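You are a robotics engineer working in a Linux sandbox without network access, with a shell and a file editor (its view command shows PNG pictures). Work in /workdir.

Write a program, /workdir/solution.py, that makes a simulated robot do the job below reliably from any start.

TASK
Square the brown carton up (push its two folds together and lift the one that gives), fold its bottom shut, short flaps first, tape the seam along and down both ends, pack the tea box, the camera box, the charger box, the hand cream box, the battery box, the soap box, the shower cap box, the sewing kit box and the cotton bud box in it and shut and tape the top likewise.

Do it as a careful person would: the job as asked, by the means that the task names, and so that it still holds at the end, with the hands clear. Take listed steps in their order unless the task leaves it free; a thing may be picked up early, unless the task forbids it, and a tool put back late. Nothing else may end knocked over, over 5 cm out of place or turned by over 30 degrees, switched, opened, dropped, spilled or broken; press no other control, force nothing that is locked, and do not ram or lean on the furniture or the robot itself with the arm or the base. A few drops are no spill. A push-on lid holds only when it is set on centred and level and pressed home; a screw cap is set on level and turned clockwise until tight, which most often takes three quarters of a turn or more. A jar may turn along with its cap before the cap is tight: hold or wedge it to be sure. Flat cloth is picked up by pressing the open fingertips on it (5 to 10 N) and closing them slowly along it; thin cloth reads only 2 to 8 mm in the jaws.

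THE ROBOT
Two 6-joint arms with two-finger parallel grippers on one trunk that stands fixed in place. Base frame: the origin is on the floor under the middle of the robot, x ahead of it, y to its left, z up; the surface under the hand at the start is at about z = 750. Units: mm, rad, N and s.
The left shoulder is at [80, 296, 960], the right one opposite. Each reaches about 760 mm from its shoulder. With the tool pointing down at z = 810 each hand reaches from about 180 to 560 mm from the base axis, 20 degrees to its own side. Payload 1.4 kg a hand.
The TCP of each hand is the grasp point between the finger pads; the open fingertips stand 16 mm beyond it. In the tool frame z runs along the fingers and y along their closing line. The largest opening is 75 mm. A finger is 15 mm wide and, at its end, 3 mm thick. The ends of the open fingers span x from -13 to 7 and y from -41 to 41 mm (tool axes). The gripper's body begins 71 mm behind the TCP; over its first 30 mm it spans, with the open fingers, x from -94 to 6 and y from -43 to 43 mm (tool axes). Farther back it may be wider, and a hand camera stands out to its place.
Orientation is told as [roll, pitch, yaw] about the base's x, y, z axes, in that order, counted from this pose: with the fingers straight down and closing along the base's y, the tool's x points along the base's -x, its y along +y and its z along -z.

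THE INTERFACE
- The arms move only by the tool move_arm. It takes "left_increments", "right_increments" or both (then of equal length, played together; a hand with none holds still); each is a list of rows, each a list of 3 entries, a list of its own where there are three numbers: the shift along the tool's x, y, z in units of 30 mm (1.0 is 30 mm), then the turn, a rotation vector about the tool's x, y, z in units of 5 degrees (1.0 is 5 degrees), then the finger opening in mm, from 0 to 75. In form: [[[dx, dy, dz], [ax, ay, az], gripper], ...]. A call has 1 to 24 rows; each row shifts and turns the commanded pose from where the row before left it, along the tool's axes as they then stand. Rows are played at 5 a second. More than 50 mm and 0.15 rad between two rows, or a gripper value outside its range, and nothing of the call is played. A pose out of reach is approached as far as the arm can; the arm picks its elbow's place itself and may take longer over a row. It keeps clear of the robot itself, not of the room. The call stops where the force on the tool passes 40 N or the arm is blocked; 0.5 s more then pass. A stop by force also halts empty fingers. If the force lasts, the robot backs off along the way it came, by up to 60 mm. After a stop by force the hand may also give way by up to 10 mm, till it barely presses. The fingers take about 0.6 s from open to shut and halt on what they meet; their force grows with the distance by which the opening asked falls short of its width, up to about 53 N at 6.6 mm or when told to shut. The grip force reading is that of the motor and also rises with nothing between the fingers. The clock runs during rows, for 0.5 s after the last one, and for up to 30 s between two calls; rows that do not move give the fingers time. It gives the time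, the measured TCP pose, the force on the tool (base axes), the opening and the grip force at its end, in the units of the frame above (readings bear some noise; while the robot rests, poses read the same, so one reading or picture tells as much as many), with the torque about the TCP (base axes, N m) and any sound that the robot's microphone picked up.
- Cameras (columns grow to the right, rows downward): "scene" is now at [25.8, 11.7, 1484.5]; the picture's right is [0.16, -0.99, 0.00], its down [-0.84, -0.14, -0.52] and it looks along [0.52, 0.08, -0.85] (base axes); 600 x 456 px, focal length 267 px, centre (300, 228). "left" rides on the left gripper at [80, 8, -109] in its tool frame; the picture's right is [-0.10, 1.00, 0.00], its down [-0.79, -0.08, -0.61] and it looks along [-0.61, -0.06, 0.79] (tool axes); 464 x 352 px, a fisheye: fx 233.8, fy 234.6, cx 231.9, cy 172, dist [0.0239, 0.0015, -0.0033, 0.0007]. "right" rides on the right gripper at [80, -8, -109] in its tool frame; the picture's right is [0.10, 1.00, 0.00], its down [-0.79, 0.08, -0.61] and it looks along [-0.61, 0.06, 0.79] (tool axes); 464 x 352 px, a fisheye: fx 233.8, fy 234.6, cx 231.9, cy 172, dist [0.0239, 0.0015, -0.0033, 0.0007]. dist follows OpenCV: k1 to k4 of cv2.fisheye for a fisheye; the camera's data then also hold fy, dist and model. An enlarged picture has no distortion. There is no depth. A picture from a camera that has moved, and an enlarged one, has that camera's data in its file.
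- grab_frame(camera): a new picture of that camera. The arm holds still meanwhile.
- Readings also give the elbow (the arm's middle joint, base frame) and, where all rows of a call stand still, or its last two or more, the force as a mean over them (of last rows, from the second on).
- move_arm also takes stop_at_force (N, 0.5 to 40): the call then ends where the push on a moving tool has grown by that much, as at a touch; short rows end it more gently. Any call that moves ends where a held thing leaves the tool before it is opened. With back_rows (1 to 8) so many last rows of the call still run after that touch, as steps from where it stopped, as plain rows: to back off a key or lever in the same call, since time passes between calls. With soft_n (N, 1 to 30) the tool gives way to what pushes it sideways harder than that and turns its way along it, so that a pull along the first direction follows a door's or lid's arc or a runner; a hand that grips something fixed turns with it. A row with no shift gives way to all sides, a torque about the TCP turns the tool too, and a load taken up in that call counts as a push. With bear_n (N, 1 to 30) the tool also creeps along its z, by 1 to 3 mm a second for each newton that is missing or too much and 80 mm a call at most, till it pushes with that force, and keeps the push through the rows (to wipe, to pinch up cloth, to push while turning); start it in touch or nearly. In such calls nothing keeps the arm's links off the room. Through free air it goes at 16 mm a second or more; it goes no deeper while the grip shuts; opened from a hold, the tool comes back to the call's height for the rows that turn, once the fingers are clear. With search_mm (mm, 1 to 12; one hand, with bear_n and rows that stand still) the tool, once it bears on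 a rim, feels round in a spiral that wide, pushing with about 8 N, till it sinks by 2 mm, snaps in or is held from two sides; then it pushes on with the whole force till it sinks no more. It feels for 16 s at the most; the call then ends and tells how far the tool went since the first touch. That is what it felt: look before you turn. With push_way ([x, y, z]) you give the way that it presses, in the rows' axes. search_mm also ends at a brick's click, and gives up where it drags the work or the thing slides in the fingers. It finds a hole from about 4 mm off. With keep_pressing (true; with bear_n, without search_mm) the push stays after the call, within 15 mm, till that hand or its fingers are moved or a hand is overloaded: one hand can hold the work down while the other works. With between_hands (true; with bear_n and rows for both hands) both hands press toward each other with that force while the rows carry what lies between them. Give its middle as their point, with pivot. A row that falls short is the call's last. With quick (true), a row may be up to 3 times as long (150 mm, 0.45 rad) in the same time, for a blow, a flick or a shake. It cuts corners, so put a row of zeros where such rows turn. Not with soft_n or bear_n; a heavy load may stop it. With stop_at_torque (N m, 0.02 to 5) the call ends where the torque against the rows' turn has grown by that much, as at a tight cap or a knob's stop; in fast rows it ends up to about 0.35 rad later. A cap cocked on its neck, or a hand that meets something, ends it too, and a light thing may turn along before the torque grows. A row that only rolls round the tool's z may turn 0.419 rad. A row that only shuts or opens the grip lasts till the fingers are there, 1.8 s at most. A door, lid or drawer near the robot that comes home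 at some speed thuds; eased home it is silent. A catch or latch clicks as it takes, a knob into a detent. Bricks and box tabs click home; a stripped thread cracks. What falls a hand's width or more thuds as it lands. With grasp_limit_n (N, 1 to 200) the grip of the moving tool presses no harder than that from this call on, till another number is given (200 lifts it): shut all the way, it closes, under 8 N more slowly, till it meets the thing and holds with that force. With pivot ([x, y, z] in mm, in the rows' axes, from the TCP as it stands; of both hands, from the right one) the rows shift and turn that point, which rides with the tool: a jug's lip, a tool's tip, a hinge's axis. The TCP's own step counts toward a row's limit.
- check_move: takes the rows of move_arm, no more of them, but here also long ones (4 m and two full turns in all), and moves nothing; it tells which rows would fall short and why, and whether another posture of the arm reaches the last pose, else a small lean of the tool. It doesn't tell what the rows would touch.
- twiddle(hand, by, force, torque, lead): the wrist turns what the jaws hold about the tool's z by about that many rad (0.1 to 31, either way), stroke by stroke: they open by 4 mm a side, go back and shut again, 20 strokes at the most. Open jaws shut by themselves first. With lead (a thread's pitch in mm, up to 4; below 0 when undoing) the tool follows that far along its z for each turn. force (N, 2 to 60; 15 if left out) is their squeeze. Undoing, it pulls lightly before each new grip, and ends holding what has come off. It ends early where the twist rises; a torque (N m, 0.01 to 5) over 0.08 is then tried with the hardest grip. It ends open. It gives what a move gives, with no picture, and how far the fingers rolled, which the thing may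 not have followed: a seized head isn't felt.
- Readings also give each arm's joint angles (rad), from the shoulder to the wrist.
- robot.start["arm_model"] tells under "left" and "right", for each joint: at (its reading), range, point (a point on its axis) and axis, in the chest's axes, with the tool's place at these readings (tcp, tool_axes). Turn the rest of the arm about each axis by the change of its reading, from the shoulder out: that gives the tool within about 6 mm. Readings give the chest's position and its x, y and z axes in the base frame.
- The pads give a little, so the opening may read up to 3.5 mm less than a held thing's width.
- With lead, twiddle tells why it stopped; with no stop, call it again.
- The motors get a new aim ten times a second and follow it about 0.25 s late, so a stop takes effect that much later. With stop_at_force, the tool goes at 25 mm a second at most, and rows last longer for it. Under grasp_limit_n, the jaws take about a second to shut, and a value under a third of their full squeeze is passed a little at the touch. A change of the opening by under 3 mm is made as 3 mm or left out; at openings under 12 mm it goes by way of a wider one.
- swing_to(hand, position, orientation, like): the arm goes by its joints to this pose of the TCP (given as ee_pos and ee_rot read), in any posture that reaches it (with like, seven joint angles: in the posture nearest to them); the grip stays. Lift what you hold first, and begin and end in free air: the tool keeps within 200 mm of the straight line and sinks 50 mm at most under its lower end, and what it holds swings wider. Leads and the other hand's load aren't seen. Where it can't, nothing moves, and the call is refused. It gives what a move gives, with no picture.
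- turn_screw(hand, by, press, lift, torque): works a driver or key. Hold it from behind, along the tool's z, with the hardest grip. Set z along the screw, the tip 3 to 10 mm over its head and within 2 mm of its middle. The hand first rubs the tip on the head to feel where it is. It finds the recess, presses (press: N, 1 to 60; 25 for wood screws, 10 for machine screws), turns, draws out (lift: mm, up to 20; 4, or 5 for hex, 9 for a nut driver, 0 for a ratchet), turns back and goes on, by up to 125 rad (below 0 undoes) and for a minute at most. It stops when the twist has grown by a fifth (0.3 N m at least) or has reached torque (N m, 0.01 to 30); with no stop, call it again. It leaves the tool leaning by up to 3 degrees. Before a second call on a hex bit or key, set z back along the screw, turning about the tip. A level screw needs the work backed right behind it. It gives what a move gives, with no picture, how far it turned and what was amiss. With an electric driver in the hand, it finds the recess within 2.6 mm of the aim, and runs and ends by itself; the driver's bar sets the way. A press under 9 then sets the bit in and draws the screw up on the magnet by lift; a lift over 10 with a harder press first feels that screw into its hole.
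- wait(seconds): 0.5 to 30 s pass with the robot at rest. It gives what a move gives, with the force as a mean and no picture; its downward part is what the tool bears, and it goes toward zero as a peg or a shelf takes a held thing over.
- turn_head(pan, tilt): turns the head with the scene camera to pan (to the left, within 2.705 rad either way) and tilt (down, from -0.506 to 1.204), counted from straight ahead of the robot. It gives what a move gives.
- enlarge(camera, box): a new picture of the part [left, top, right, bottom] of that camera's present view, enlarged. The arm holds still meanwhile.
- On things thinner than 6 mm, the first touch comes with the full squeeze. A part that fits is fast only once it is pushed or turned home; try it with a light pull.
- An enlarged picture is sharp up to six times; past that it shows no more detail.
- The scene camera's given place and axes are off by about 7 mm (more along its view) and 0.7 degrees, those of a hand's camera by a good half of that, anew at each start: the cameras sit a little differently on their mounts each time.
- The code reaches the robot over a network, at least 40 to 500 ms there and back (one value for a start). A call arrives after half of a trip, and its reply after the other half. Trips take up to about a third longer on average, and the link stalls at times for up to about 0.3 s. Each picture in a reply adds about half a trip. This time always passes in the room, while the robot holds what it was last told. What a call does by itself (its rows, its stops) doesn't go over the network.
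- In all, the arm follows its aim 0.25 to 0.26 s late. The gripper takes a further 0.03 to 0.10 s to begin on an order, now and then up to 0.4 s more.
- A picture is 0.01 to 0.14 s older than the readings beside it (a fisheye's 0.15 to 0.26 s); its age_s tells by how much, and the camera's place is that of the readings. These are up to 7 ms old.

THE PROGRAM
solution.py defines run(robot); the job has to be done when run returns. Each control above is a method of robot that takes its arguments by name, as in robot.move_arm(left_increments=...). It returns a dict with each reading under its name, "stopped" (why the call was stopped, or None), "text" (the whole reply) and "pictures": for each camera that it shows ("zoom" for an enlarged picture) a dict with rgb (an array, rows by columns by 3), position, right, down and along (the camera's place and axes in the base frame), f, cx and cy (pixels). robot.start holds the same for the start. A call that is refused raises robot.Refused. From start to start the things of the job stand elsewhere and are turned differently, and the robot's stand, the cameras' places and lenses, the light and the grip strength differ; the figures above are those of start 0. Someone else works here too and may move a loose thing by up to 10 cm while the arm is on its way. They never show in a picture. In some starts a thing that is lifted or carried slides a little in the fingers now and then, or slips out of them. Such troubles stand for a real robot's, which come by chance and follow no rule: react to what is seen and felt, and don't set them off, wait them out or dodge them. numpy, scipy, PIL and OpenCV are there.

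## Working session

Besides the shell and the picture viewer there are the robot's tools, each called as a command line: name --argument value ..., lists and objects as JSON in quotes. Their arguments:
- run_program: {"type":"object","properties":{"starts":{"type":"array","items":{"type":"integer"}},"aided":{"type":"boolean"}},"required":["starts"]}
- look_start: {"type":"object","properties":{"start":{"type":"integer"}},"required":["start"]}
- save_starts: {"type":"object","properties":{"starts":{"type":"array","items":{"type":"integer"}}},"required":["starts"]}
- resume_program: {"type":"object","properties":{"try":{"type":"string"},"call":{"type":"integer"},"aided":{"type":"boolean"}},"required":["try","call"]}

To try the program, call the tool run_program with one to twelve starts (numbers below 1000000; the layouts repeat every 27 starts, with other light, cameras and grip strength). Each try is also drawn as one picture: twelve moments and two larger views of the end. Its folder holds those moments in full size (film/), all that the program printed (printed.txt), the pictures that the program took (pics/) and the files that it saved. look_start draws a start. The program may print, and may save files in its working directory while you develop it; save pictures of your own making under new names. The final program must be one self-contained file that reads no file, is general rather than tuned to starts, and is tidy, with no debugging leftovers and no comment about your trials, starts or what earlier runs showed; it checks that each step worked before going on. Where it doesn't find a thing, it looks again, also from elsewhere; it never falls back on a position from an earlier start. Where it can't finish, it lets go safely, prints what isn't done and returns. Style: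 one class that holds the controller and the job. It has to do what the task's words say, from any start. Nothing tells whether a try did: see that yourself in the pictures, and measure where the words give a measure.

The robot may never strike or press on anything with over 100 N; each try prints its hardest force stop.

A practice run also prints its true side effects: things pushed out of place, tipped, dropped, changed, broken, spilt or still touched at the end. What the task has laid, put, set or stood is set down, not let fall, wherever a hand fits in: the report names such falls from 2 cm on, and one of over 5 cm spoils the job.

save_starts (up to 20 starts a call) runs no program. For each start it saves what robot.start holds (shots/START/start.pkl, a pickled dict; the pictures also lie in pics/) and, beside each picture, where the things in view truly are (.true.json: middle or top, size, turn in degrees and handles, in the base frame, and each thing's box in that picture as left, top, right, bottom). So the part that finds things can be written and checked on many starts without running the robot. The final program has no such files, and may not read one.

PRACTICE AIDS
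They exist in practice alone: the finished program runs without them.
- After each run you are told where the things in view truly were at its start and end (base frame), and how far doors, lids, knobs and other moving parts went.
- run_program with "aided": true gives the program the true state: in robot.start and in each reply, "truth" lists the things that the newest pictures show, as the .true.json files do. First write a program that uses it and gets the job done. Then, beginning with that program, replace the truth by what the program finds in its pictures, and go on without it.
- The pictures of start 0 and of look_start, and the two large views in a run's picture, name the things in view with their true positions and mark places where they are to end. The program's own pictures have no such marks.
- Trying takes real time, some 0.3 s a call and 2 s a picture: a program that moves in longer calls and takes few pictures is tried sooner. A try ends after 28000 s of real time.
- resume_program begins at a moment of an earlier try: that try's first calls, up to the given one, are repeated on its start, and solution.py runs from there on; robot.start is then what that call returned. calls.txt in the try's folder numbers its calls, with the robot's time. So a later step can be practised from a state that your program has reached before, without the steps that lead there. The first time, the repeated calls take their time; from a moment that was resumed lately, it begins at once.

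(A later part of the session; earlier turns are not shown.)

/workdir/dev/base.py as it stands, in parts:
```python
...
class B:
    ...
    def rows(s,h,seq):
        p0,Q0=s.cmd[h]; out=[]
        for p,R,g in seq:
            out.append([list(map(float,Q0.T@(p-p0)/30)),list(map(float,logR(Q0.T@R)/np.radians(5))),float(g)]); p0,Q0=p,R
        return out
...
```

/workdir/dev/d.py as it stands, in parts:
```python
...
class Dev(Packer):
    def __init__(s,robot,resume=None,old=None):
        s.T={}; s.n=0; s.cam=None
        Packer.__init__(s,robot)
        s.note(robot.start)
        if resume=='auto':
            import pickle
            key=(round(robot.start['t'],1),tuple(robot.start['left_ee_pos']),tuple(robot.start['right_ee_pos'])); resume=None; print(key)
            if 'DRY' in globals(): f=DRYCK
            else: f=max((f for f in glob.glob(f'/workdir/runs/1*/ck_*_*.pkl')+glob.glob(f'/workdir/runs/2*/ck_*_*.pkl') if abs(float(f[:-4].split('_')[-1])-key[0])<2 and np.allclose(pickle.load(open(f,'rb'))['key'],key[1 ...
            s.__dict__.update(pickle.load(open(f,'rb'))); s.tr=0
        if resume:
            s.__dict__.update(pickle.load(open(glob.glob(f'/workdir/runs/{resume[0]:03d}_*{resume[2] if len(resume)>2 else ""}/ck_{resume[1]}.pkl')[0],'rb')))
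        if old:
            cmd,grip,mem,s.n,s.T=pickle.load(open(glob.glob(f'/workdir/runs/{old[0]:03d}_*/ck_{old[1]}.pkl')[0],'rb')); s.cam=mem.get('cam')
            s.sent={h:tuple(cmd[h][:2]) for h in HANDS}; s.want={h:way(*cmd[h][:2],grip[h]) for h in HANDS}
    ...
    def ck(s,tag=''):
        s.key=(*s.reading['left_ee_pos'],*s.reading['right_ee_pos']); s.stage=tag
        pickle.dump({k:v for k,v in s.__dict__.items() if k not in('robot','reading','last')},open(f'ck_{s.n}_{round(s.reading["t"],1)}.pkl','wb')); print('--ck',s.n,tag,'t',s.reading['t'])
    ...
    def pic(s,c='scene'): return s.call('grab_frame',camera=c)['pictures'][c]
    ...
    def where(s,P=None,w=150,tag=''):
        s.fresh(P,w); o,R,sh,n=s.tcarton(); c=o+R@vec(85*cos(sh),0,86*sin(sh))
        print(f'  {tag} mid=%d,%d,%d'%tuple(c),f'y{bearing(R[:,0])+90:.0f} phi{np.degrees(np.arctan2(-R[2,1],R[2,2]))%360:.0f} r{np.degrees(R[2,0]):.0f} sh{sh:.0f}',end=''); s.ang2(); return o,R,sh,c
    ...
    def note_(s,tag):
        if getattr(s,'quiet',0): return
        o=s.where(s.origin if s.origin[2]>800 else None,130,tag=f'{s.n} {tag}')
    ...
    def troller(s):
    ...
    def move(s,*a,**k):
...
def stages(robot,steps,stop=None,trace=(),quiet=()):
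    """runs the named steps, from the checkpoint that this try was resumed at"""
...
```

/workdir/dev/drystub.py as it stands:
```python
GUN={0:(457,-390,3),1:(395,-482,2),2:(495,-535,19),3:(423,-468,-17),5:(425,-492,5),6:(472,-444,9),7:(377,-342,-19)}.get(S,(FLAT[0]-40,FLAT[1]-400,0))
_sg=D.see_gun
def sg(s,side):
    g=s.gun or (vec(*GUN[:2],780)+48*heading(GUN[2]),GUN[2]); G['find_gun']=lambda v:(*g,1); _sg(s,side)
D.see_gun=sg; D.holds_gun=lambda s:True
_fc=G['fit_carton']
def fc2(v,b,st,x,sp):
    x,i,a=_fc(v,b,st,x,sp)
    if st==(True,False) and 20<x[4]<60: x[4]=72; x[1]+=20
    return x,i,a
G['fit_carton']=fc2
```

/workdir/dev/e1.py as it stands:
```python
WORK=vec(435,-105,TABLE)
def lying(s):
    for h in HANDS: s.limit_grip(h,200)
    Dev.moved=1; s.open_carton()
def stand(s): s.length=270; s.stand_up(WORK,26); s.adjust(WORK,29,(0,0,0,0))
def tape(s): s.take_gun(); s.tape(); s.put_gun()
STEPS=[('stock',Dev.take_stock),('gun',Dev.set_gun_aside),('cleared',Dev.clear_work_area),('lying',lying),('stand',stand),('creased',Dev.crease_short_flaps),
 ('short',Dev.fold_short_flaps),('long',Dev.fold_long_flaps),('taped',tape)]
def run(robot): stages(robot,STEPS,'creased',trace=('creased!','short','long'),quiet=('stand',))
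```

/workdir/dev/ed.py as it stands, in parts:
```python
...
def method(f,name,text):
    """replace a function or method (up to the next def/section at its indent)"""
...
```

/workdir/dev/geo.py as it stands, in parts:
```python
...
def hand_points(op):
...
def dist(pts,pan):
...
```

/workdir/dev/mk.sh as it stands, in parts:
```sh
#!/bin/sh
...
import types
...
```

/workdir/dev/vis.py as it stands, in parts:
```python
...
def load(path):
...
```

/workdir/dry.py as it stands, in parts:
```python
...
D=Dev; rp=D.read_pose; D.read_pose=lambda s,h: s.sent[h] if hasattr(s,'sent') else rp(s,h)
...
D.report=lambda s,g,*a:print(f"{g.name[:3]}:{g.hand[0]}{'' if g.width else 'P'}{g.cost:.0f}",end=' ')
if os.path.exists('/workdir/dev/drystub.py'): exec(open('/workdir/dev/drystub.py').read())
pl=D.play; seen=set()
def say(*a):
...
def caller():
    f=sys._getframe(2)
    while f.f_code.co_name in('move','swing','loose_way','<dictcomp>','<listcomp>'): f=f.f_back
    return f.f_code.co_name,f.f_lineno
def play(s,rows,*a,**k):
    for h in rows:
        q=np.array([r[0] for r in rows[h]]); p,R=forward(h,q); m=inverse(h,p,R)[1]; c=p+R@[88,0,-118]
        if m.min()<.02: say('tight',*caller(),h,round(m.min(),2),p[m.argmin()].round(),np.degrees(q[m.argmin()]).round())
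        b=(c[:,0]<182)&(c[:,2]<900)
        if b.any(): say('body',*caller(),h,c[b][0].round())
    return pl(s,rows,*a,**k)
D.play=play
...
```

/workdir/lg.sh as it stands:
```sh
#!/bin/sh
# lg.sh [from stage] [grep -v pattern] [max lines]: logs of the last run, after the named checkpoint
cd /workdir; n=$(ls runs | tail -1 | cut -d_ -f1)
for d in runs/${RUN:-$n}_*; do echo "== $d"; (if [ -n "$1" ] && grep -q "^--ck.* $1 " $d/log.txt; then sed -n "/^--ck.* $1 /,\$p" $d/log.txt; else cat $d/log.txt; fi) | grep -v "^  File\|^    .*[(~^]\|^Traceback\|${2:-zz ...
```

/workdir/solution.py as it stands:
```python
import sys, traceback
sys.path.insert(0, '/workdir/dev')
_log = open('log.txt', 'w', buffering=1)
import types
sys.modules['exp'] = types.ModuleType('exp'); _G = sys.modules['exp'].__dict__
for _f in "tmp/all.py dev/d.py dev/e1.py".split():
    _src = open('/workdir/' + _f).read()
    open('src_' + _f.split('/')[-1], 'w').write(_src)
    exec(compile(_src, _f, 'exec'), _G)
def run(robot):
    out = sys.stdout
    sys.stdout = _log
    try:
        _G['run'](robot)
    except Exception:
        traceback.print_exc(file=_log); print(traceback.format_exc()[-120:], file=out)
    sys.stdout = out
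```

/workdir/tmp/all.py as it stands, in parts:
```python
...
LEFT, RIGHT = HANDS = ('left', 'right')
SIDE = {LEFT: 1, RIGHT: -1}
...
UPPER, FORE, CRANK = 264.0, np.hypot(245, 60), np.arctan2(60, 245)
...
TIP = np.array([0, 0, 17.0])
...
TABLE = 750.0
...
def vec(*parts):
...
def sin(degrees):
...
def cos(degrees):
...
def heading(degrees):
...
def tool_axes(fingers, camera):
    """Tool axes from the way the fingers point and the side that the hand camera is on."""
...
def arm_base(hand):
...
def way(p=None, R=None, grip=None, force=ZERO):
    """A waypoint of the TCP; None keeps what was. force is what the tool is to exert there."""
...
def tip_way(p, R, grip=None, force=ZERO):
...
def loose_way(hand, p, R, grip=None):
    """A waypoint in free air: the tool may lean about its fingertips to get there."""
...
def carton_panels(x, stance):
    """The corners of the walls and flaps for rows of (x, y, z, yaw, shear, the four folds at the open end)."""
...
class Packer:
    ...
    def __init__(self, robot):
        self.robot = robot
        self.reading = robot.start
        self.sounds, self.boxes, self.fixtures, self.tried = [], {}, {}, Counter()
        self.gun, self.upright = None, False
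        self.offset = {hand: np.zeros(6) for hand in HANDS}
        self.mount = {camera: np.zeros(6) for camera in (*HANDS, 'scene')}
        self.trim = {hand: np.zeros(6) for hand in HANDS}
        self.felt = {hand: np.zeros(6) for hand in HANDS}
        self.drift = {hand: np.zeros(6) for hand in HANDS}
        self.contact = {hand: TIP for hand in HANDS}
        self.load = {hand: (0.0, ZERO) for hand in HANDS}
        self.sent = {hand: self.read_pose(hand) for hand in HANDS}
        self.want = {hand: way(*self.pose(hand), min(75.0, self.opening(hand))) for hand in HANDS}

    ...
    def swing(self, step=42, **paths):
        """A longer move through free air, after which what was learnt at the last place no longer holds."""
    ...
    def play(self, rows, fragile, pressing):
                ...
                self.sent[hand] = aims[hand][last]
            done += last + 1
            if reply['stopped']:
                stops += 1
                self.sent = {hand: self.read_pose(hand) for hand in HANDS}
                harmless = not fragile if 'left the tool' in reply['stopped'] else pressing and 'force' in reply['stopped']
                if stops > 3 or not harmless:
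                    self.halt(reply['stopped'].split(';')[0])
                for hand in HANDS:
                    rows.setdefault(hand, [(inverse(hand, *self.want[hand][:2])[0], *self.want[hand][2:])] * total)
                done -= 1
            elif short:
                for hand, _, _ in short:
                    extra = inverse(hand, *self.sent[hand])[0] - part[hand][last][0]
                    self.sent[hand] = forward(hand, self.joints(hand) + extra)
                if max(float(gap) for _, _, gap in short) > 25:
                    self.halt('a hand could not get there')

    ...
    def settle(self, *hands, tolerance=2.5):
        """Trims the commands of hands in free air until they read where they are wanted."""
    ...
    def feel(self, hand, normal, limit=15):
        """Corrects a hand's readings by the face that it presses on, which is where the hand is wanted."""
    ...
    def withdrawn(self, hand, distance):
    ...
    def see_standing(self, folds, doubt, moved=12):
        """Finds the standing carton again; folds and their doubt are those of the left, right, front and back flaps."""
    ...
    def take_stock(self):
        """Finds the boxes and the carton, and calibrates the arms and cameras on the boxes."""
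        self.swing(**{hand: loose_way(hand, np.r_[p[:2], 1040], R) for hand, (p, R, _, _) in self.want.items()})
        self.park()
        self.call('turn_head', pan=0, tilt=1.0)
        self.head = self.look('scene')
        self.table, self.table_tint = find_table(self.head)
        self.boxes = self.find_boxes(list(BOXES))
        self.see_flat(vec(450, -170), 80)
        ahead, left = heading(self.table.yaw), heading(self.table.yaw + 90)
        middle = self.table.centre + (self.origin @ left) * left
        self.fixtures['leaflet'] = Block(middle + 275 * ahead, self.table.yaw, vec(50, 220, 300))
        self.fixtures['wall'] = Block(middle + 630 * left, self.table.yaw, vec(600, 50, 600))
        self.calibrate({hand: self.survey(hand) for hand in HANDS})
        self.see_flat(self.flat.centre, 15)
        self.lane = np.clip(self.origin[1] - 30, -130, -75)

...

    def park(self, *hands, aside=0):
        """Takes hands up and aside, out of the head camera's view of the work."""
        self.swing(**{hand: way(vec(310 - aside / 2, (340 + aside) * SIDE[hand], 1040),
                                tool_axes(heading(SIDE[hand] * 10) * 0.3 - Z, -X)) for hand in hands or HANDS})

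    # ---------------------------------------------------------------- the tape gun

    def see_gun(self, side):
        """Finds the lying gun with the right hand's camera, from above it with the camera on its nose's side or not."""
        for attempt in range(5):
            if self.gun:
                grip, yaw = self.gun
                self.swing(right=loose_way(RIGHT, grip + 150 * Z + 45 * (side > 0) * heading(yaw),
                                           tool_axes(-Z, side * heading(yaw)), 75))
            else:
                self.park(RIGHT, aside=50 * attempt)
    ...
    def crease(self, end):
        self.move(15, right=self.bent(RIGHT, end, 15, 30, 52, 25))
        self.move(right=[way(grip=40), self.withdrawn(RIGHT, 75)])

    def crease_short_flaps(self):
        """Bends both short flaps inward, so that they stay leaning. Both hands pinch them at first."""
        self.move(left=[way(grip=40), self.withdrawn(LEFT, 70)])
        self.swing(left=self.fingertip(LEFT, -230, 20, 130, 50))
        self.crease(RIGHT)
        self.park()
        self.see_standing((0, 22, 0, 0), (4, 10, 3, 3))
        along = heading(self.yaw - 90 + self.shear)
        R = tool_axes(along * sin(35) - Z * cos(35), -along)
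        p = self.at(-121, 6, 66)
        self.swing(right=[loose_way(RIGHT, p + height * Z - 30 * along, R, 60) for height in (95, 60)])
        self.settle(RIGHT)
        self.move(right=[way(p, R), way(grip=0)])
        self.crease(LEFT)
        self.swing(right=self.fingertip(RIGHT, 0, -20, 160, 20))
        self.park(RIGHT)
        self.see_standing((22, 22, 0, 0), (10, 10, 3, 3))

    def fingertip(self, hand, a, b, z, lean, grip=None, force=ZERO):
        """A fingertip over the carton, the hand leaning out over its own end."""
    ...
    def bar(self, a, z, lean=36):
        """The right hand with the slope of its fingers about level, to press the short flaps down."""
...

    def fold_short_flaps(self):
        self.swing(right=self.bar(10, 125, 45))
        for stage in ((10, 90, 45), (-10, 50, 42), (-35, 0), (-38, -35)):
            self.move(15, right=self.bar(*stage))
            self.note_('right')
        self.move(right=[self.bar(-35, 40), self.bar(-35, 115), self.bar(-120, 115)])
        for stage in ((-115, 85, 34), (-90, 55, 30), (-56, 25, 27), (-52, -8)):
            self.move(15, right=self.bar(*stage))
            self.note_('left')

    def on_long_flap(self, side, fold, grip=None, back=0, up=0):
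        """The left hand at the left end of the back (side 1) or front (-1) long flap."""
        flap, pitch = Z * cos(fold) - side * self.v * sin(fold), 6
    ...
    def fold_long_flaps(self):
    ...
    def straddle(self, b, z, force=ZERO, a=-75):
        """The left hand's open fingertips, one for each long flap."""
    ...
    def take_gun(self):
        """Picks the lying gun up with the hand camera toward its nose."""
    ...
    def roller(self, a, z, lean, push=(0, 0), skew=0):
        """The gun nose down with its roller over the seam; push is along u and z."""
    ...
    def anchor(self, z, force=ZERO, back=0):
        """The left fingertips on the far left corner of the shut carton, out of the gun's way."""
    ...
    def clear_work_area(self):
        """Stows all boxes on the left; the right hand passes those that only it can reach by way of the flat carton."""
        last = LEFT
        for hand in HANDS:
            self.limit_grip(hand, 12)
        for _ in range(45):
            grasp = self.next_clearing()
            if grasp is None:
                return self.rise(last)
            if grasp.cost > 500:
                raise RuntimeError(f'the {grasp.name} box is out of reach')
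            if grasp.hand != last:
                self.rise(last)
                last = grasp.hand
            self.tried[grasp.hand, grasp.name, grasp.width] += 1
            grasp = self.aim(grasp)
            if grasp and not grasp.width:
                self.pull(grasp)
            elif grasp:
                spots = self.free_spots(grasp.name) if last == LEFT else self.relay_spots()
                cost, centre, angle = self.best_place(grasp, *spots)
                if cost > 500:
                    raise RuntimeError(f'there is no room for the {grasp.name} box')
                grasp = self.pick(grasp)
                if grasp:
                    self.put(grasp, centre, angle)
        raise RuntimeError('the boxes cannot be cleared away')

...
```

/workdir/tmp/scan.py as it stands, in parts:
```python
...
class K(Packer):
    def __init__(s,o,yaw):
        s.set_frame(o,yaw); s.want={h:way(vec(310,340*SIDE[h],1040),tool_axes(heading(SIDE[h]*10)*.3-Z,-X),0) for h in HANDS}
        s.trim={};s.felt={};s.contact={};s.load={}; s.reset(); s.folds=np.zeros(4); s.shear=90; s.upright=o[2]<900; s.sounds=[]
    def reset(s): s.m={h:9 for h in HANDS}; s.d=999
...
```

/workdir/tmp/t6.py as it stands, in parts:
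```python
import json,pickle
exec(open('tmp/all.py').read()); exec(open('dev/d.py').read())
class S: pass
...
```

```bash
cd /workdir && python3 - <<'E'
import sys; sys.path.insert(0,'dev'); from ed import *
method('src/d_job.py','park','''
    def park(self, *hands, aside=0):
        """Takes hands up and aside, out of the head camera's view of the work."""
        self.swing(**{hand: tip_way(vec(315 - aside / 2, (340 + aside) * SIDE[hand], self.headroom),
                                    tool_axes(heading(SIDE[hand] * 10) * 0.3 - Z, -X)) for hand in hands or HANDS})

    def rise(self, *hands, height=None):
        """Takes hands straight up, above the carton or to a given height, and parks them."""
        paths = {}
        for hand in hands or HANDS:
            p, R = self.want[hand][:2]
            paths[hand] = loose_way(hand, p + max((height or self.headroom) - (p + R @ TIP)[2], 0) * Z, R)
        self.swing(**paths)
        self.park(*hands)
''')
method('src/e_boxes.py','rise','')
sub('src/e_boxes.py',"""        for hand in HANDS:
            self.rise(hand)
""","        self.rise(height=865)\n")
sub('src/e_boxes.py',"self.rise(last)","self.rise(last, height=865)",0)
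sub('src/b_motion.py',"self.gun, self.upright = None, False","self.gun, self.upright, self.headroom = None, False, 1025")
sub('src/c_look.py',"""        self.swing(**{hand: loose_way(hand, np.r_[p[:2], 1040], R) for hand, (p, R, _, _) in self.want.items()})
        self.park()
""","        self.rise()\n")
sub('src/d_job.py',"""        self.move(left=[way(grip=40), self.withdrawn(LEFT, 70)])
        self.swing(left=self.fingertip(LEFT, -230, 20, 130, 50))
        self.crease(RIGHT)
        self.park()
""","""        self.headroom = 1065
        self.move(left=[way(grip=40), self.withdrawn(LEFT, 70)])
        self.rise(LEFT)
        self.crease(RIGHT)
""")
sub('src/d_job.py',"""        self.swing(right=self.fingertip(RIGHT, 0, -20, 160, 20))
        self.park(RIGHT)
""","")
sub('src/d_job.py',"""self.withdrawn(RIGHT, 75)])
""","""self.withdrawn(RIGHT, 75)])
        self.rise(RIGHT)
""")
method('src/d_job.py','fold_short_flaps','''
    def fold_short_flaps(self):
        self.swing(right=self.bar(10, 150, 45))
        self.move(right=self.bar(10, 100, 45))
        self.move(15, right=[self.bar(*stage) for stage in ((-10, 50, 42), (-35, 0), (-38, -35))])
        self.note_('right')
        self.move(right=[self.bar(-35, 40), self.bar(-35, 125), self.bar(-120, 125)])
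        self.move(15, right=[self.bar(*stage) for stage in ((-115, 85, 34), (-90, 55, 30), (-56, 25, 30), (-54, 3))])
        self.note_('left')
        self.settle(RIGHT)
        self.note_('left')
''')
s=open('src/e_boxes.py').read().rstrip('\n')+'\n'; open('src/e_boxes.py','w').write(s)
sub('dev/d.py',"s.__dict__.update(pickle.load(open(f,'rb'))); s.tr=0","s.__dict__.update(pickle.load(open(f,'rb'))); s.tr=0; s.n0=s.n")
sub('dev/d.py',"; resume=None; print(key)\n","; resume=None\n")
# swept clearance of swings in the dry run
sub('dry.py',"    return pl(s,rows,*a,**k)","""        f=sys._getframe(1); names=[]
        while f: names.append(f.f_code.co_name); f=f.f_back
        if getattr(s,'model',None) is not None:
            import geo
            P=carton_panels(s.model[0][None],s.model[1])[0]; hp=geo.hand_points(rows[h][-1][1]); worst=(99,)
            sw=-SIDE[h]*np.degrees(q[:,0]); e=arm_base(h)+heading(sw)*(20+UPPER*np.sin(q[:,1:2]))+Z*UPPER*np.cos(q[:,1:2]); fo=q[:,1:2]+q[:,2:3]-CRANK; w=e+FORE*(heading(sw)*np.sin(fo)+Z*np.cos(fo))
            parts={n:p[:,None]+v[::3]@R.transpose(0,2,1) for n,v in hp.items() if 'swing' in names or n not in('tip','finger')}; parts['fore']=np.stack([e+t*(w-e) for t in np.linspace(0,1,9)],1)
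            for n,v in parts.items():
                for i,pan in enumerate(P):
                    d=geo.dist(v.reshape(-1,3),(pan[0],pan[1]-pan[0],pan[3]-pan[0]))-35*(n=='fore')
                    worst=min(worst,(round(d),n,'lrfb'[i//3]+('wall','flap','end')[i%3]))
            if worst[0]<(14 if 'swing' in names else 5): say('near',*caller(),h,*worst)
    return pl(s,rows,*a,**k)""")
open('dev/drystub.py','a').write('''
_sf=D.set_frame; _sc=D.see_carton
def sc(s,st,g,sp):
    _sc(s,st,g,sp); o=s.origin+(85*cos(s.shear)*s.u if st[0] else 0); s.model=[vec(*o[:2],TABLE,s.yaw,s.shear,*s.folds),st]
D.see_carton=sc
def wrapm(name,before=None,after=None):
    f=getattr(D,name,None)
    def g(s,*a,**k):
        if before: before(s,*a,**k)
        r=f(s,*a,**k)
        if after: after(s,*a,**k)
        return r
    if f: setattr(D,name,g)
def none(s,*a,**k): s.model=None
for n in('square_up','stand_up','lay_down','drag'): wrapm(n,none)
def nt(s,tag):
    F={'right':{6:90},'left':{5:90},'back 43':{8:37},'back 76':{8:76},'back flat':{8:90},'front':{7:45}}.get(tag,{})
    for i,v in F.items(): s.model[0][i]=v
D.note_=nt
def shut(s,*a): s.model[0][5:]=90
wrapm('take_gun',shut)
''')
sub('dev/e1.py',"stages(robot,STEPS,'creased',trace=('creased!','short','long')","stages(robot,STEPS,'taped',trace=('short','long')")
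sub('dry.py',"in('move','swing','loose_way',","in('move','swing','loose_way','g','park','rise',")
E
python3 dry.py 2 | tail -30; grep -n "def crease_short_flaps\|def fold_short_flaps\|def fold_long_flaps\|def tape\|def put_gun" tmp/all.py
```

```text
  lean see_gun 894 right [ 12. -12.  -0.]
han:l0 cam:l3 sew:l10 sho:rP18 sho:r17 sho:l12 bat:r20 bat:l12 1110:    def crease_short_flaps(self):
1140:    def fold_short_flaps(self):
1158:    def fold_long_flaps(self):
1213:    def tape(self):
1250:    def put_gun(self):Traceback (most recent call last):
  File "/workdir/dry.py", line 70, in <module>
    run(R()); print('dry ok')
    ~~~^^^^^
  File "dev/e1.py", line 9, in run
    def run(robot): stages(robot,STEPS,'taped',trace=('short','long'),quiet=('stand',))
                    ~~~~~~^^^^^^^^^^^^^^^^^^^^^^^^^^^^^^^^^^^^^^^^^^^^^^^^^^^^^^^^^^^^^
  File "dev/d.py", line 148, in stages
    s.tr=((n in trace)+2*(n+'!' in trace))*('DRY' not in globals()); s.quiet=n in quiet; f(s); s.ck(n)
                                                                                         ~^^^
  File "dev/e1.py", line 5, in stand
    def stand(s): s.length=270; s.stand_up(WORK,26); s.adjust(WORK,29,(0,0,0,0))
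                                ~~~~~~~~~~^^^^^^^^^
  File "<string>", line 21, in g
  File "tmp/all.py", line 1058, in stand_up
    self.note_('right')
    ~~~~~~~~~~^^^^^^^^^
  File "<string>", line 29, in nt
TypeError: 'NoneType' object is not subscriptable
```

```bash
cd /workdir && sed -i 's/    for i,v in F.items(): s.model\[0\]\[i\]=v/    for i,v in F.items() if s.model else (): s.model[0][i]=v/' dev/drystub.py && python3 dry.py 2 | tail -30; sed -n '1110,1124p;1140,1149p' tmp/all.py | cut -c1-60 | cat -n | head -30
```

```text
  lean see_gun 894 right [ 12. -12.  -0.]
han:l0 cam:l3 sew:l10 sho:rP18 sho:r17 sho:l12 bat:r20 bat:l12   near crease 1106 right 0 cam fflap
  lean bar 1137 right [-24.   0.   0.]
  tight fold_short_flaps 1143 right 0.02 [ 434. -107.  995.] [ 8. 40. 64. 87. 49. 73.]
  near fold_short_flaps 1143 right -2 body rflap
  tight fold_short_flaps 1145 right 0.02 [ 380.  -10. 1071.] [24. 30. 59. 87. 54. 95.]
  near fold_short_flaps 1145 right -2 body rflap
  near fold_short_flaps 1146 right 4 body rflap
  tight fold_long_flaps 1174 left -0.0 [376.  42. 945.] [ 38.  19. 162. -88.  73. -78.]
  near fold_long_flaps 1182 left 1 tip fflap
  near fold_long_flaps 1184 left 0 body fflap
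  near fold_long_flaps 1186 right 3 body fflap
dry ok
     1	    def crease_short_flaps(self):
     2	        """Bends both short flaps inward, so that they stay 
     3	        self.headroom = 1065
     4	        self.move(left=[way(grip=40), self.withdrawn(LEFT, 7
     5	        self.rise(LEFT)
     6	        self.crease(RIGHT)
     7	        self.see_standing((0, 22, 0, 0), (4, 10, 3, 3))
     8	        along = heading(self.yaw - 90 + self.shear)
     9	        R = tool_axes(along * sin(35) - Z * cos(35), -along)
    10	        p = self.at(-121, 6, 66)
    11	        self.swing(right=[loose_way(RIGHT, p + height * Z - 
    12	        self.settle(RIGHT)
    13	        self.move(right=[way(p, R), way(grip=0)])
    14	        self.crease(LEFT)
    15	        self.see_standing((22, 22, 0, 0), (10, 10, 3, 3))
    16	    def fold_short_flaps(self):
    17	        self.swing(right=self.bar(10, 150, 45))
    18	        self.move(right=self.bar(10, 100, 45))
    19	        self.move(15, right=[self.bar(*stage) for stage in (
    20	        self.note_('right')
    21	        self.move(right=[self.bar(-35, 40), self.bar(-35, 12
    22	        self.move(15, right=[self.bar(*stage) for stage in (
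    23	        self.note_('left')
    24	        self.settle(RIGHT)
    25	        self.note_('left')
```

resume_program --try "runs/102_start2" --call 266 --aided true

```text
start 2: the program ran to its end; ended at 484 s after 44 calls; force stops 0; side effects: post carton back bottom is still touched; picture: runs/105_start2/film.png
truly, at the start (base frame, mm): tea box middle [472.0, 274.0, 773.0], turned 117.0 degrees; brown carton inside top [455.0, -137.0, 838.0], turned -83.0 degrees; camera box middle [668.0, 70.0, 772.0], turned 149.0 degrees; charger box middle [589.0, 296.0, 767.0], turned -136.0 degrees; hand cream box middle [507.0, 61.0, 768.0], turned 39.0 degrees; battery box middle [697.0, -161.0, 764.0], turned -80.0 degrees; soap box middle [404.0, 134.0, 762.0], turned -99.0 degrees; shower cap box middle [693.0, -30.0, 762.0], turned 91.0 degrees; sewing kit box middle [715.0, 159.0, 760.0], turned 148.0 degrees; brown carton left bottom flap middle [406.0, -108.0, 759.0], turned to 0.0 degrees (shut 90.0, open 0.0); brown carton front bottom flap middle [406.0, -143.0, 752.0], turned to 0.0 degrees (shut 90.0, open 0.0); brown carton left wall middle [495.0, -96.0, 759.0], turned to 2.0 degrees (shut 90.0, open 0.0); brown carton back bottom flap middle [428.0, -311.0, 762.0], turned to 0.0 degrees (shut 90.0, open 0.0); brown carton back wall middle [521.0, -300.0, 762.0], turned to 178.0 degrees (shut 90.0, open 0.0); brown carton left top flap middle [584.0, -85.0, 759.0], turned to 0.0 degrees (shut 90.0, open 0.0); brown carton front top flap middle [592.0, -119.0, 752.0], turned to 0.0 degrees (shut 90.0, open 0.0)
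truly, at the end (base frame, mm): brown carton middle [297.0, -140.0, 886.0], turned -72.0 degrees; tea box middle [472.0, 274.0, 773.0], turned 117.0 degrees; brown carton inside top [376.0, -111.0, 935.0], turned -72.0 degrees; camera box middle [668.0, 369.0, 772.0], turned -158.0 degrees; charger box middle [589.0, 296.0, 767.0], turned -136.0 degrees; hand cream box middle [540.0, 373.0, 768.0], turned 8.0 degrees; battery box middle [576.0, 197.0, 764.0], turned -9.0 degrees; soap box middle [404.0, 134.0, 762.0], turned -99.0 degrees; shower cap box middle [512.0, 134.0, 762.0], turned 161.0 degrees; sewing kit box middle [420.0, 372.0, 760.0], turned -171.0 degrees; cotton bud box middle [413.0, 227.0, 761.0], turned 18.0 degrees; brown carton left bottom flap middle [352.0, -35.0, 933.0], turned to 88.6 degrees (shut 90.0, open 0.0); brown carton left wall middle [342.0, 3.0, 882.0], turned to 90.1 degrees (shut 90.0, open 0.0); brown carton right bottom flap middle [400.0, -185.0, 944.0], turned to 88.5 degrees (shut 90.0, open 0.0); brown carton right wall middle [417.0, -228.0, 899.0], turned to 90.1 degrees (shut 90.0, open 0.0); brown carton back bottom flap middle [419.0, -95.0, 959.0], turned to 69.0 degrees (shut 90.0, open 0.0)
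truly, parts that move: brown carton left bottom flap turns from 90 (shut) to 0 (open) degrees: 0 at the start, 0 to 90.8 on the way, 88.6 at the end; brown carton front bottom flap turns from 90 (shut) to 0 (open) degrees: 0 at the start, -1.5 to 0.3 on the way, -1.4 at the end; brown carton left wall turns from 90 (shut) to 0 (open) degrees: 2 at the start, 2 to 90.5 on the way, 90.1 at the end; brown carton back bottom flap turns from 90 (shut) to 0 (open) degrees: 0 at the start, -1.5 to 74.9 on the way, 69 at the end; brown carton back wall turns from 90 (shut) to 0 (open) degrees: 178 at the start, 89.5 to 178 on the way, 90.1 at the end; brown carton left top flap turns from 90 (shut) to 0 (open) degrees: 0 at the start, 0 to 0 on the way, 0 at the end; brown carton front top flap turns from 90 (shut) to 0 (open) degrees: 0 at the start, -0.4 to 0.5 on the way, 0.5 at the end; brown carton right bottom flap turns from 90 (shut) to 0 (open) degrees: -0.2 at the start, -1.1 to 115.1 on the way, 88.5 at the end
ges
  File "tmp/all.py", line 1175, in fold_long_flaps
  File "dev/d.py", line 112, in note_
RuntimeError: carton moved
```

```bash
cd /workdir && ./lg.sh
```

```text
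== runs/105_start2
274 carton 429 -114 34 84 1 22 1 -2 in=0.93 ar=0.05 err=[-3.  0.] 0.1 sh0 rb21
282 carton 431 -117 35 84 20 22 -2 -1 in=0.94 ar=0.04 err=[-2. -0.] 0.1 sh0 lb21 rb21
--ck 282 creased t 443.7
283 fold_shor R 11,25,151 e1,1,1 F0,-2,-1 o0
284 fold_shor R 9,17,100 e-1,0,0 F1,1,2 o0
285 fold_shor R -41,-13,-21 e-3,3,14 F-1,-2,4 o0
  285 right mid=435,-117,886 y32 phi90 r-0 sh88 lb21 rb115
287 fold_shor R -120,1,124 e0,0,-1 F2,6,3 o0
288 fold_shor R -59,-14,18 e-5,2,15 F1,1,4 o0
  288 left mid=439,-121,886 y32 phi90 r0 sh88 lb76 rb77
290 settle R -56,-16,11 e-2,0,8 F-3,-4,5 o0
291 settle R -54,-16,7 e0,0,4 F0,0,5 o0
292 settle R -54,-16,3 e0,0,0 F-1,0,6 o0
  292 left mid=439,-121,886 y32 phi90 r0 sh88 lb87 rb84
--ck 293 short t 459.4
294 carton 437 -122 33 88 89 85 -2 -2 in=0.95 ar=0.01 err=[-2. -1.] 0.3 sh-0 lb87 rb84
295 fold_long L -153,83,102 e-2,-1,2 F3,3,1 o60
296 settle L -153,83,102 e-1,-1,3 F-1,1,1 o60
297 settle L -152,84,102 e0,0,3 F-1,0,2 o60
298 settle L -151,84,101 e0,0,1 F-1,0,0 o60
299 fold_long L -80,84,52 e2,0,-10 F-3,-2,1 o3
TEXT 300 the right forearm leant on something, up to 4 N
300 fold_long L -83,61,46 e-1,12,-4 F-2,1,2 o3
  300 back 43 mid=450,-120,886 y35 phi90 r0 sh90 Bb35 lb91 rb86
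302 fold_long R 2,17,102 e10,2,-28 F-2,-3,-4 o0
303 fold_long L -81,32,31 e1,4,11 F-2,2,6 o3
  303 back 76 mid=439,-130,892 y32 phi87 r2 sh90 Bb71 lb89
305 fold_long R 85,15,120 e0,1,0 F-4,-6,-5 o0
306 fold_long R 71,18,29 e1,4,3 F7,9,4 o0
307 fold_long L -82,27,23 e0,0,7 F-3,1,6 o3 R 71,22,21 e1,8,3 F5,9,6 o0
  307 R on mid=431,-132,887 y31 phi90 r1 sh90 Bb75 lb89 rb89
309 fold_long L -133,21,23 e4,0,6 F3,-1,3 o12
  309 released mid=378,-112,890 y18 phi87 r4 sh90 Bb69 lb89 rb88
RuntimeError: carton moved
```

```bash
cd /workdir && cat > tmp/s1.py <<'E'
exec(open("tmp/scan.py").read().split("\nif __name__")[0])
k=K(vec(436,-204,932.6),5); k.contact[RIGHT]=ROLLER; k.want[LEFT]=k.anchor(7)
for a,l in((10,16),(-10,21),(-17,22.6),(-30,25)):
    k.reset(); k.move(right=k.roller(a,19,l,skew=2)); print(a,round(k.d))
for z in (932.6,848.6):
  for x,y in ((410,-105),(435,-60),(435,-105),(435,-150),(435,-200),(470,-105),(470,-150),(500,-150)):
    o=''
    for yaw in (15,20,25,30,35,40):
        k=K(vec(x,y,z),yaw); k.fold_long_flaps(); o+=f' | L{100*k.m[LEFT]:3.0f}'; k.reset(); k.contact[RIGHT]=ROLLER; k.tape(); o+=f' T{100*k.m[LEFT]:3.0f},{100*k.m[RIGHT]:3.0f} d{k.d:3.0f}'
    print(x,y,o)
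E
python3 tmp/s1.py
```

```text
10 102
-10 84
-17 78
-30 69Traceback (most recent call last):
  File "/workdir/tmp/s1.py", line 9, in <module>
    k=K(vec(x,y,z),yaw); k.fold_long_flaps(); o+=f' | L{100*k.m[LEFT]:3.0f}'; k.reset(); k.contact[RIGHT]=ROLLER; k.tape(); o+=f' T{100*k.m[LEFT]:3.0f},{100*k.m[RIGHT]:3.0f} d{k.d:3.0f}'
                                                                                                                  ~~~~~~^^
  File "tmp/all.py", line 1247, in tape
    self.park(LEFT)
    ~~~~~~~~~^^^^^^
  File "tmp/all.py", line 875, in park
    self.swing(**{hand: tip_way(vec(315 - aside / 2, (340 + aside) * SIDE[hand], self.headroom),
                                                                                 ^^^^^^^^^^^^^
  File "<string>", line 25, in __getattr__
AttributeError: headroom
```

```bash
cd /workdir && sed -i 's/s.sounds=\[\]$/s.sounds=[]; s.headroom=1065/' tmp/scan.py && sed -i 's/((10,16),(-10,21),(-17,22.6),(-30,25))/((-50,30),(-80,41),(-92,45.5),(-110,52))/' tmp/s1.py && python3 tmp/s1.py
```

```text
-50 55
-80 23
-92 4
-110 -31
410 -105  | L  3 T  8, 42 d-31 | L -2 T  8, 46 d-33 | L -5 T  8, 50 d-18 | L -7 T  8, 50 d  3 | L -7 T  8, 47 d 26 | L -6 T  8, 45 d 38
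435 -60  | L  6 T  8, 53 d-31 | L  0 T  8, 57 d-30 | L -5 T  8, 61 d-28 | L -9 T  8, 57 d-27 | L-11 T  8, 53 d -2 | L-11 T  8, 49 d 24
435 -105  | L  8 T  8, 50 d-36 | L  4 T  8, 54 d-33 | L  0 T  8, 55 d-22 | L -2 T  8, 51 d -6 | L -3 T  8, 48 d 19 | L -3 T  8, 45 d 38
435 -150  | L 13 T  8, 49 d-32 | L  9 T  8, 52 d-33 | L  6 T  8, 49 d-10 | L  5 T  8, 46 d 12 | L  5 T  8, 44 d 35 | L  6 T  8, 33 d 38
435 -200  | L  8 T  8, 50 d-25 | L 11 T  8, 47 d-17 | L 13 T  8, 45 d  8 | L 13 T  8, 37 d 31 | L 11 T  8, 26 d 35 | L  8 T  8, 16 d 38
470 -105  | L 16 T  8, 61 d-35 | L 11 T  8, 61 d-28 | L  7 T  8, 56 d-27 | L  4 T  8, 52 d-19 | L  3 T  8, 48 d  8 | L  3 T  8, 46 d 35
470 -150  | L 15 T  6, 58 d-33 | L 16 T  8, 54 d-36 | L 13 T  8, 50 d-15 | L 11 T  8, 47 d  5 | L 10 T  8, 45 d 28 | L 11 T  8, 37 d 38
500 -150  | L  4 T-21, 61 d-36 | L  9 T-13, 56 d-33 | L  6 T -5, 52 d-20 | L  8 T  3, 48 d -0 | L  9 T  8, 46 d 22 | L  8 T  8, 42 d 38
410 -105  | L-42 T  8, 22 d-15 | L-50 T  8, 27 d  2 | L-58 T  8, 21 d 18 | L-62 T  8, 14 d 31 | L-63 T  8,  7 d 35 | L-60 T  8, -0 d 38
435 -60  | L-37 T  8, 33 d -9 | L-48 T  8, 33 d -4 | L-58 T  8, 34 d  6 | L-66 T  8, 27 d 23 | L-71 T  8, 20 d 35 | L-73 T  8, 12 d 38
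435 -105  | L-31 T  8, 31 d-23 | L-40 T  8, 30 d -8 | L-47 T  8, 23 d  7 | L-51 T  8, 15 d 28 | L-53 T  8,  8 d 35 | L-52 T  8,  1 d 38
435 -150  | L-23 T  8, 26 d-27 | L-30 T  8, 19 d-13 | L-34 T  8, 11 d  7 | L-37 T  8,  4 d 31 | L-37 T  8, -4 d 35 | L-34 T  8,-12 d 38
435 -200  | L-13 T  8, 13 d-23 | L-17 T  8,  6 d-10 | L-20 T  8, -1 d 15 | L-21 T  8, -9 d 31 | L-20 T  8,-18 d 35 | L-17 T  8,-28 d 38
470 -105  | L-18 T  8, 34 d-32 | L-26 T  8, 33 d-25 | L-33 T  8, 25 d -9 | L-38 T  8, 18 d  7 | L-41 T  8, 10 d 30 | L-41 T  8,  3 d 38
470 -150  | L-12 T  8, 29 d-30 | L-18 T  8, 22 d-35 | L-23 T  8, 14 d -9 | L-26 T  8,  7 d 17 | L-27 T  8, -1 d 35 | L-26 T  8, -9 d 38
500 -150  | L -2 T  8, 32 d-36 | L -9 T  8, 25 d-34 | L-14 T  8, 17 d-18 | L-17 T  8, 10 d  3 | L-19 T  8,  3 d 29 | L-19 T  8, -5 d 38
```

```bash
cd /workdir
cat > dev/e2.py <<'E'
def run(robot):
    s=Dev(robot,'auto'); s.headroom=1065; roller=s.roller
    s.see_standing((90,)*4,1); s.take_gun()
    s.swing(right=roller(240, 60, 12)); s.move(right=roller(165, 20, 12)); s.settle(RIGHT); s.troller()
    s.move(15, right=[roller(160, -66, 12)])
    s.move(8, right=[roller(134, -66, 12), roller(134, -66, 12, (-4.5, 0))]); s.feel(RIGHT, s.u, 25)
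    s.move(8, right=[roller(134, -6, 12, (-4.5, 0.5)), roller(134, 14, 12), roller(130, 32, 12), roller(112, 30, 12), roller(112, 19, 12), roller(112, 19, 12, (0, -7))])
    s.feel(RIGHT, Z, 25); s.tr=1
    s.move(8, right=roller(50, 19, 12, (-0.5, -7)))
    s.move(left=[s.straddle(0, 7), s.straddle(0, 50), s.straddle(30, 70, a=-200)])
    s.swing(left=s.anchor(50, back=40)); s.move(left=s.anchor(25)); s.move(12, left=[s.anchor(7), s.anchor(7, -17 * Z)])
    s.ck('anch')
    for a,l,k in((25,15,10),(0,18,15),(-25,22,20),(-50,26,25),(-75,32,30),(-110,44,30)):
        s.move(8, right=roller(a, 19, l, (-0.5, -7), k))
    s.troller(); s.where(s.origin,110)
    k=30;l=44
    s.move(8, right=[roller(-118, 19, l, skew=k), roller(-154, 18, l, skew=k), roller(-154, -8, l, skew=k), roller(-144, -8, l, skew=k), roller(-144, -8, l, (4.5, 0), k)])
    s.feel(RIGHT, s.u, 25)
    for z in(-28,-48,-66): s.move(8, right=roller(-144, z, l, (4.5, -0.5), k))
    s.troller(); s.where(s.origin,110); s.pic('left'); s.pic('right')
    s.move(8, right=[roller(-144, -66, l, skew=k), roller(-165, -60, l, skew=k)])
    s.move(left=[s.anchor(7), s.anchor(40, back=30)]); s.park(LEFT); s.move(right=[roller(-175, 70, 40, skew=k),roller(0,100,12),roller(200,100,12)])
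    s.swing(left=s.fingertip(LEFT,-200,0,30,70,75)); s.pic('left'); s.where(s.origin,110)
E
dev/mk.sh tmp/all.py dev/d.py dev/e2.py
```

```text
(no output)
```

resume_program --try "runs/102_start2" --call 323 --aided true

```text
start 2: the program ran to its end; ended at 565 s after 35 calls; force stops 0; side effects: post carton back bottom is still touched; post gun is still touched; picture: runs/106_start2/film.png
truly, at the start (base frame, mm): tea box middle [472.0, 274.0, 773.0], turned 117.0 degrees; brown carton inside top [455.0, -137.0, 838.0], turned -83.0 degrees; camera box middle [668.0, 70.0, 772.0], turned 149.0 degrees; charger box middle [589.0, 296.0, 767.0], turned -136.0 degrees; hand cream box middle [507.0, 61.0, 768.0], turned 39.0 degrees; battery box middle [697.0, -161.0, 764.0], turned -80.0 degrees; soap box middle [404.0, 134.0, 762.0], turned -99.0 degrees; shower cap box middle [693.0, -30.0, 762.0], turned 91.0 degrees; sewing kit box middle [715.0, 159.0, 760.0], turned 148.0 degrees; brown carton left bottom flap middle [406.0, -108.0, 759.0], turned to 0.0 degrees (shut 90.0, open 0.0); brown carton front bottom flap middle [406.0, -143.0, 752.0], turned to 0.0 degrees (shut 90.0, open 0.0); brown carton left wall middle [495.0, -96.0, 759.0], turned to 2.0 degrees (shut 90.0, open 0.0); brown carton back bottom flap middle [428.0, -311.0, 762.0], turned to 0.0 degrees (shut 90.0, open 0.0); brown carton back wall middle [521.0, -300.0, 762.0], turned to 178.0 degrees (shut 90.0, open 0.0); brown carton left top flap middle [584.0, -85.0, 759.0], turned to 0.0 degrees (shut 90.0, open 0.0); brown carton front top flap middle [592.0, -119.0, 752.0], turned to 0.0 degrees (shut 90.0, open 0.0)
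truly, at the end (base frame, mm): brown carton middle [360.0, -200.0, 889.0], turned -90.0 degrees; tea box middle [472.0, 274.0, 773.0], turned 117.0 degrees; brown carton inside top [447.0, -198.0, 934.0], turned -90.0 degrees; camera box middle [668.0, 369.0, 772.0], turned -158.0 degrees; charger box middle [589.0, 296.0, 767.0], turned -136.0 degrees; hand cream box middle [540.0, 373.0, 768.0], turned 8.0 degrees; battery box middle [576.0, 197.0, 764.0], turned -9.0 degrees; soap box middle [404.0, 134.0, 762.0], turned -99.0 degrees; shower cap box middle [512.0, 134.0, 762.0], turned 161.0 degrees; sewing kit box middle [420.0, 372.0, 760.0], turned -171.0 degrees; cotton bud box middle [413.0, 227.0, 761.0], turned 18.0 degrees; brown carton left bottom flap middle [445.0, -122.0, 934.0], turned to 90.0 degrees (shut 90.0, open 0.0); blue tape gun middle [417.0, -14.0, 1085.0], turned -61.0 degrees; brown carton left wall middle [446.0, -80.0, 886.0], turned to 87.9 degrees (shut 90.0, open 0.0); brown carton back bottom flap middle [490.0, -204.0, 939.0], turned to 90.3 degrees (shut 90.0, open 0.0); brown carton back wall middle [533.0, -205.0, 889.0], turned to 92.1 degrees (shut 90.0, open 0.0)
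truly, parts that move: brown carton left bottom flap turns from 90 (shut) to 0 (open) degrees: 0 at the start, 0 to 90 on the way, 90 at the end; brown carton front bottom flap turns from 90 (shut) to 0 (open) degrees: 0 at the start, -1.5 to 90.3 on the way, 90.3 at the end; brown carton left wall turns from 90 (shut) to 0 (open) degrees: 2 at the start, 2 to 88.6 on the way, 87.9 at the end; brown carton back bottom flap turns from 90 (shut) to 0 (open) degrees: 0 at the start, -3.6 to 90.3 on the way, 90.3 at the end; brown carton back wall turns from 90 (shut) to 0 (open) degrees: 178 at the start, 91.3 to 178 on the way, 92.1 at the end; brown carton left top flap turns from 90 (shut) to 0 (open) degrees: 0 at the start, 0 to 0 on the way, 0 at the end; brown carton front top flap turns from 90 (shut) to 0 (open) degrees: 0 at the start, 0 to 0 on the way, 0 at the end; brown carton right bottom flap turns from 90 (shut) to 0 (open) degrees: -0.2 at the start, -0.6 to 119.2 on the way, 90 at the end

  File "tmp/all.py", line 625, in play
  File "tmp/all.py", line 630, in halt
RuntimeError: a hand could not get there
```

```bash
cd /workdir && ./lg.sh; d=$(ls -d runs/* | tail -1); ls $d/pics/*.png | tail -9; python3 mont.py tmp/a.png 3 1 $(ls $d/pics/*.png | grep -v scene | tail -6)
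```

```text
== runs/106_start2
324 carton 438 -206 1 88 90 90 90 90 in=0.96 ar=0.00 err=[-3.  0.] 0.1 sh-0 Bb90 fb88 lb90
328 gun [ 353. -646.] 20 m=0.41 None
  roller true [165.1  11.4  21.9] read [165.    0.8  21. ]
343 run R 52,4,19 e2,4,0 F3,-1,2 o22 rip, rip rip
344 run L -201,30,70 e-1,0,0 F-4,-7,-5 o53
345 run L -113,65,72 e-1,0,2 F-2,-3,1 o0
346 run L -81,63,22 e-3,-1,-3 F-6,-10,-2 o0
347 run L -79,60,3 e-1,-4,-4 F-3,-6,14 o0
--ck 347 anch t 550.3
348 run R 27,5,19 e2,5,0 F2,-2,5 o22 rip
349 run R 2,4,19 e2,4,0 F1,-2,2 o22 rip
350 run R -22,5,19 e3,5,0 F2,0,4 o22 rip
351 run R -48,4,19 e2,4,0 F2,-2,2 o22
352 run R -69,4,18 e6,4,-1 F3,1,4 o22
353 run R -107,3,17 e3,3,-2 F4,-1,3 o22
  roller true [-108.5   13.4   17.8] read [-106.5    3.    16.6]
   mid=442,-205,886 y1 phi90 r-0 sh88 Bb90 fb90 lb90
TEXT 356 right hand out of reach, approached as far as the arm can: row 9 (row 9: the arm would meet the other arm; short by 4.0 mm and 0.0 rad)
TEXT 356 the left forearm leant on something, up to 7 N
TEXT 357 right hand out of reach, approached as far as the arm can: row 1 (row 1: the arm would meet the other arm; short by 23.0 mm and 0.087 rad)
TEXT 358 right hand out of reach, approached as far as the arm can: row 1 (row 1: the arm would meet the other arm; short by 30.0 mm and 0.087 rad)
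RuntimeError: a hand could not get there
runs/106_start2/pics/371_zoom.png
runs/106_start2/pics/375_right.png
runs/106_start2/pics/386_scene.png
runs/106_start2/pics/403_scene.png
runs/106_start2/pics/404_zoom.png
```

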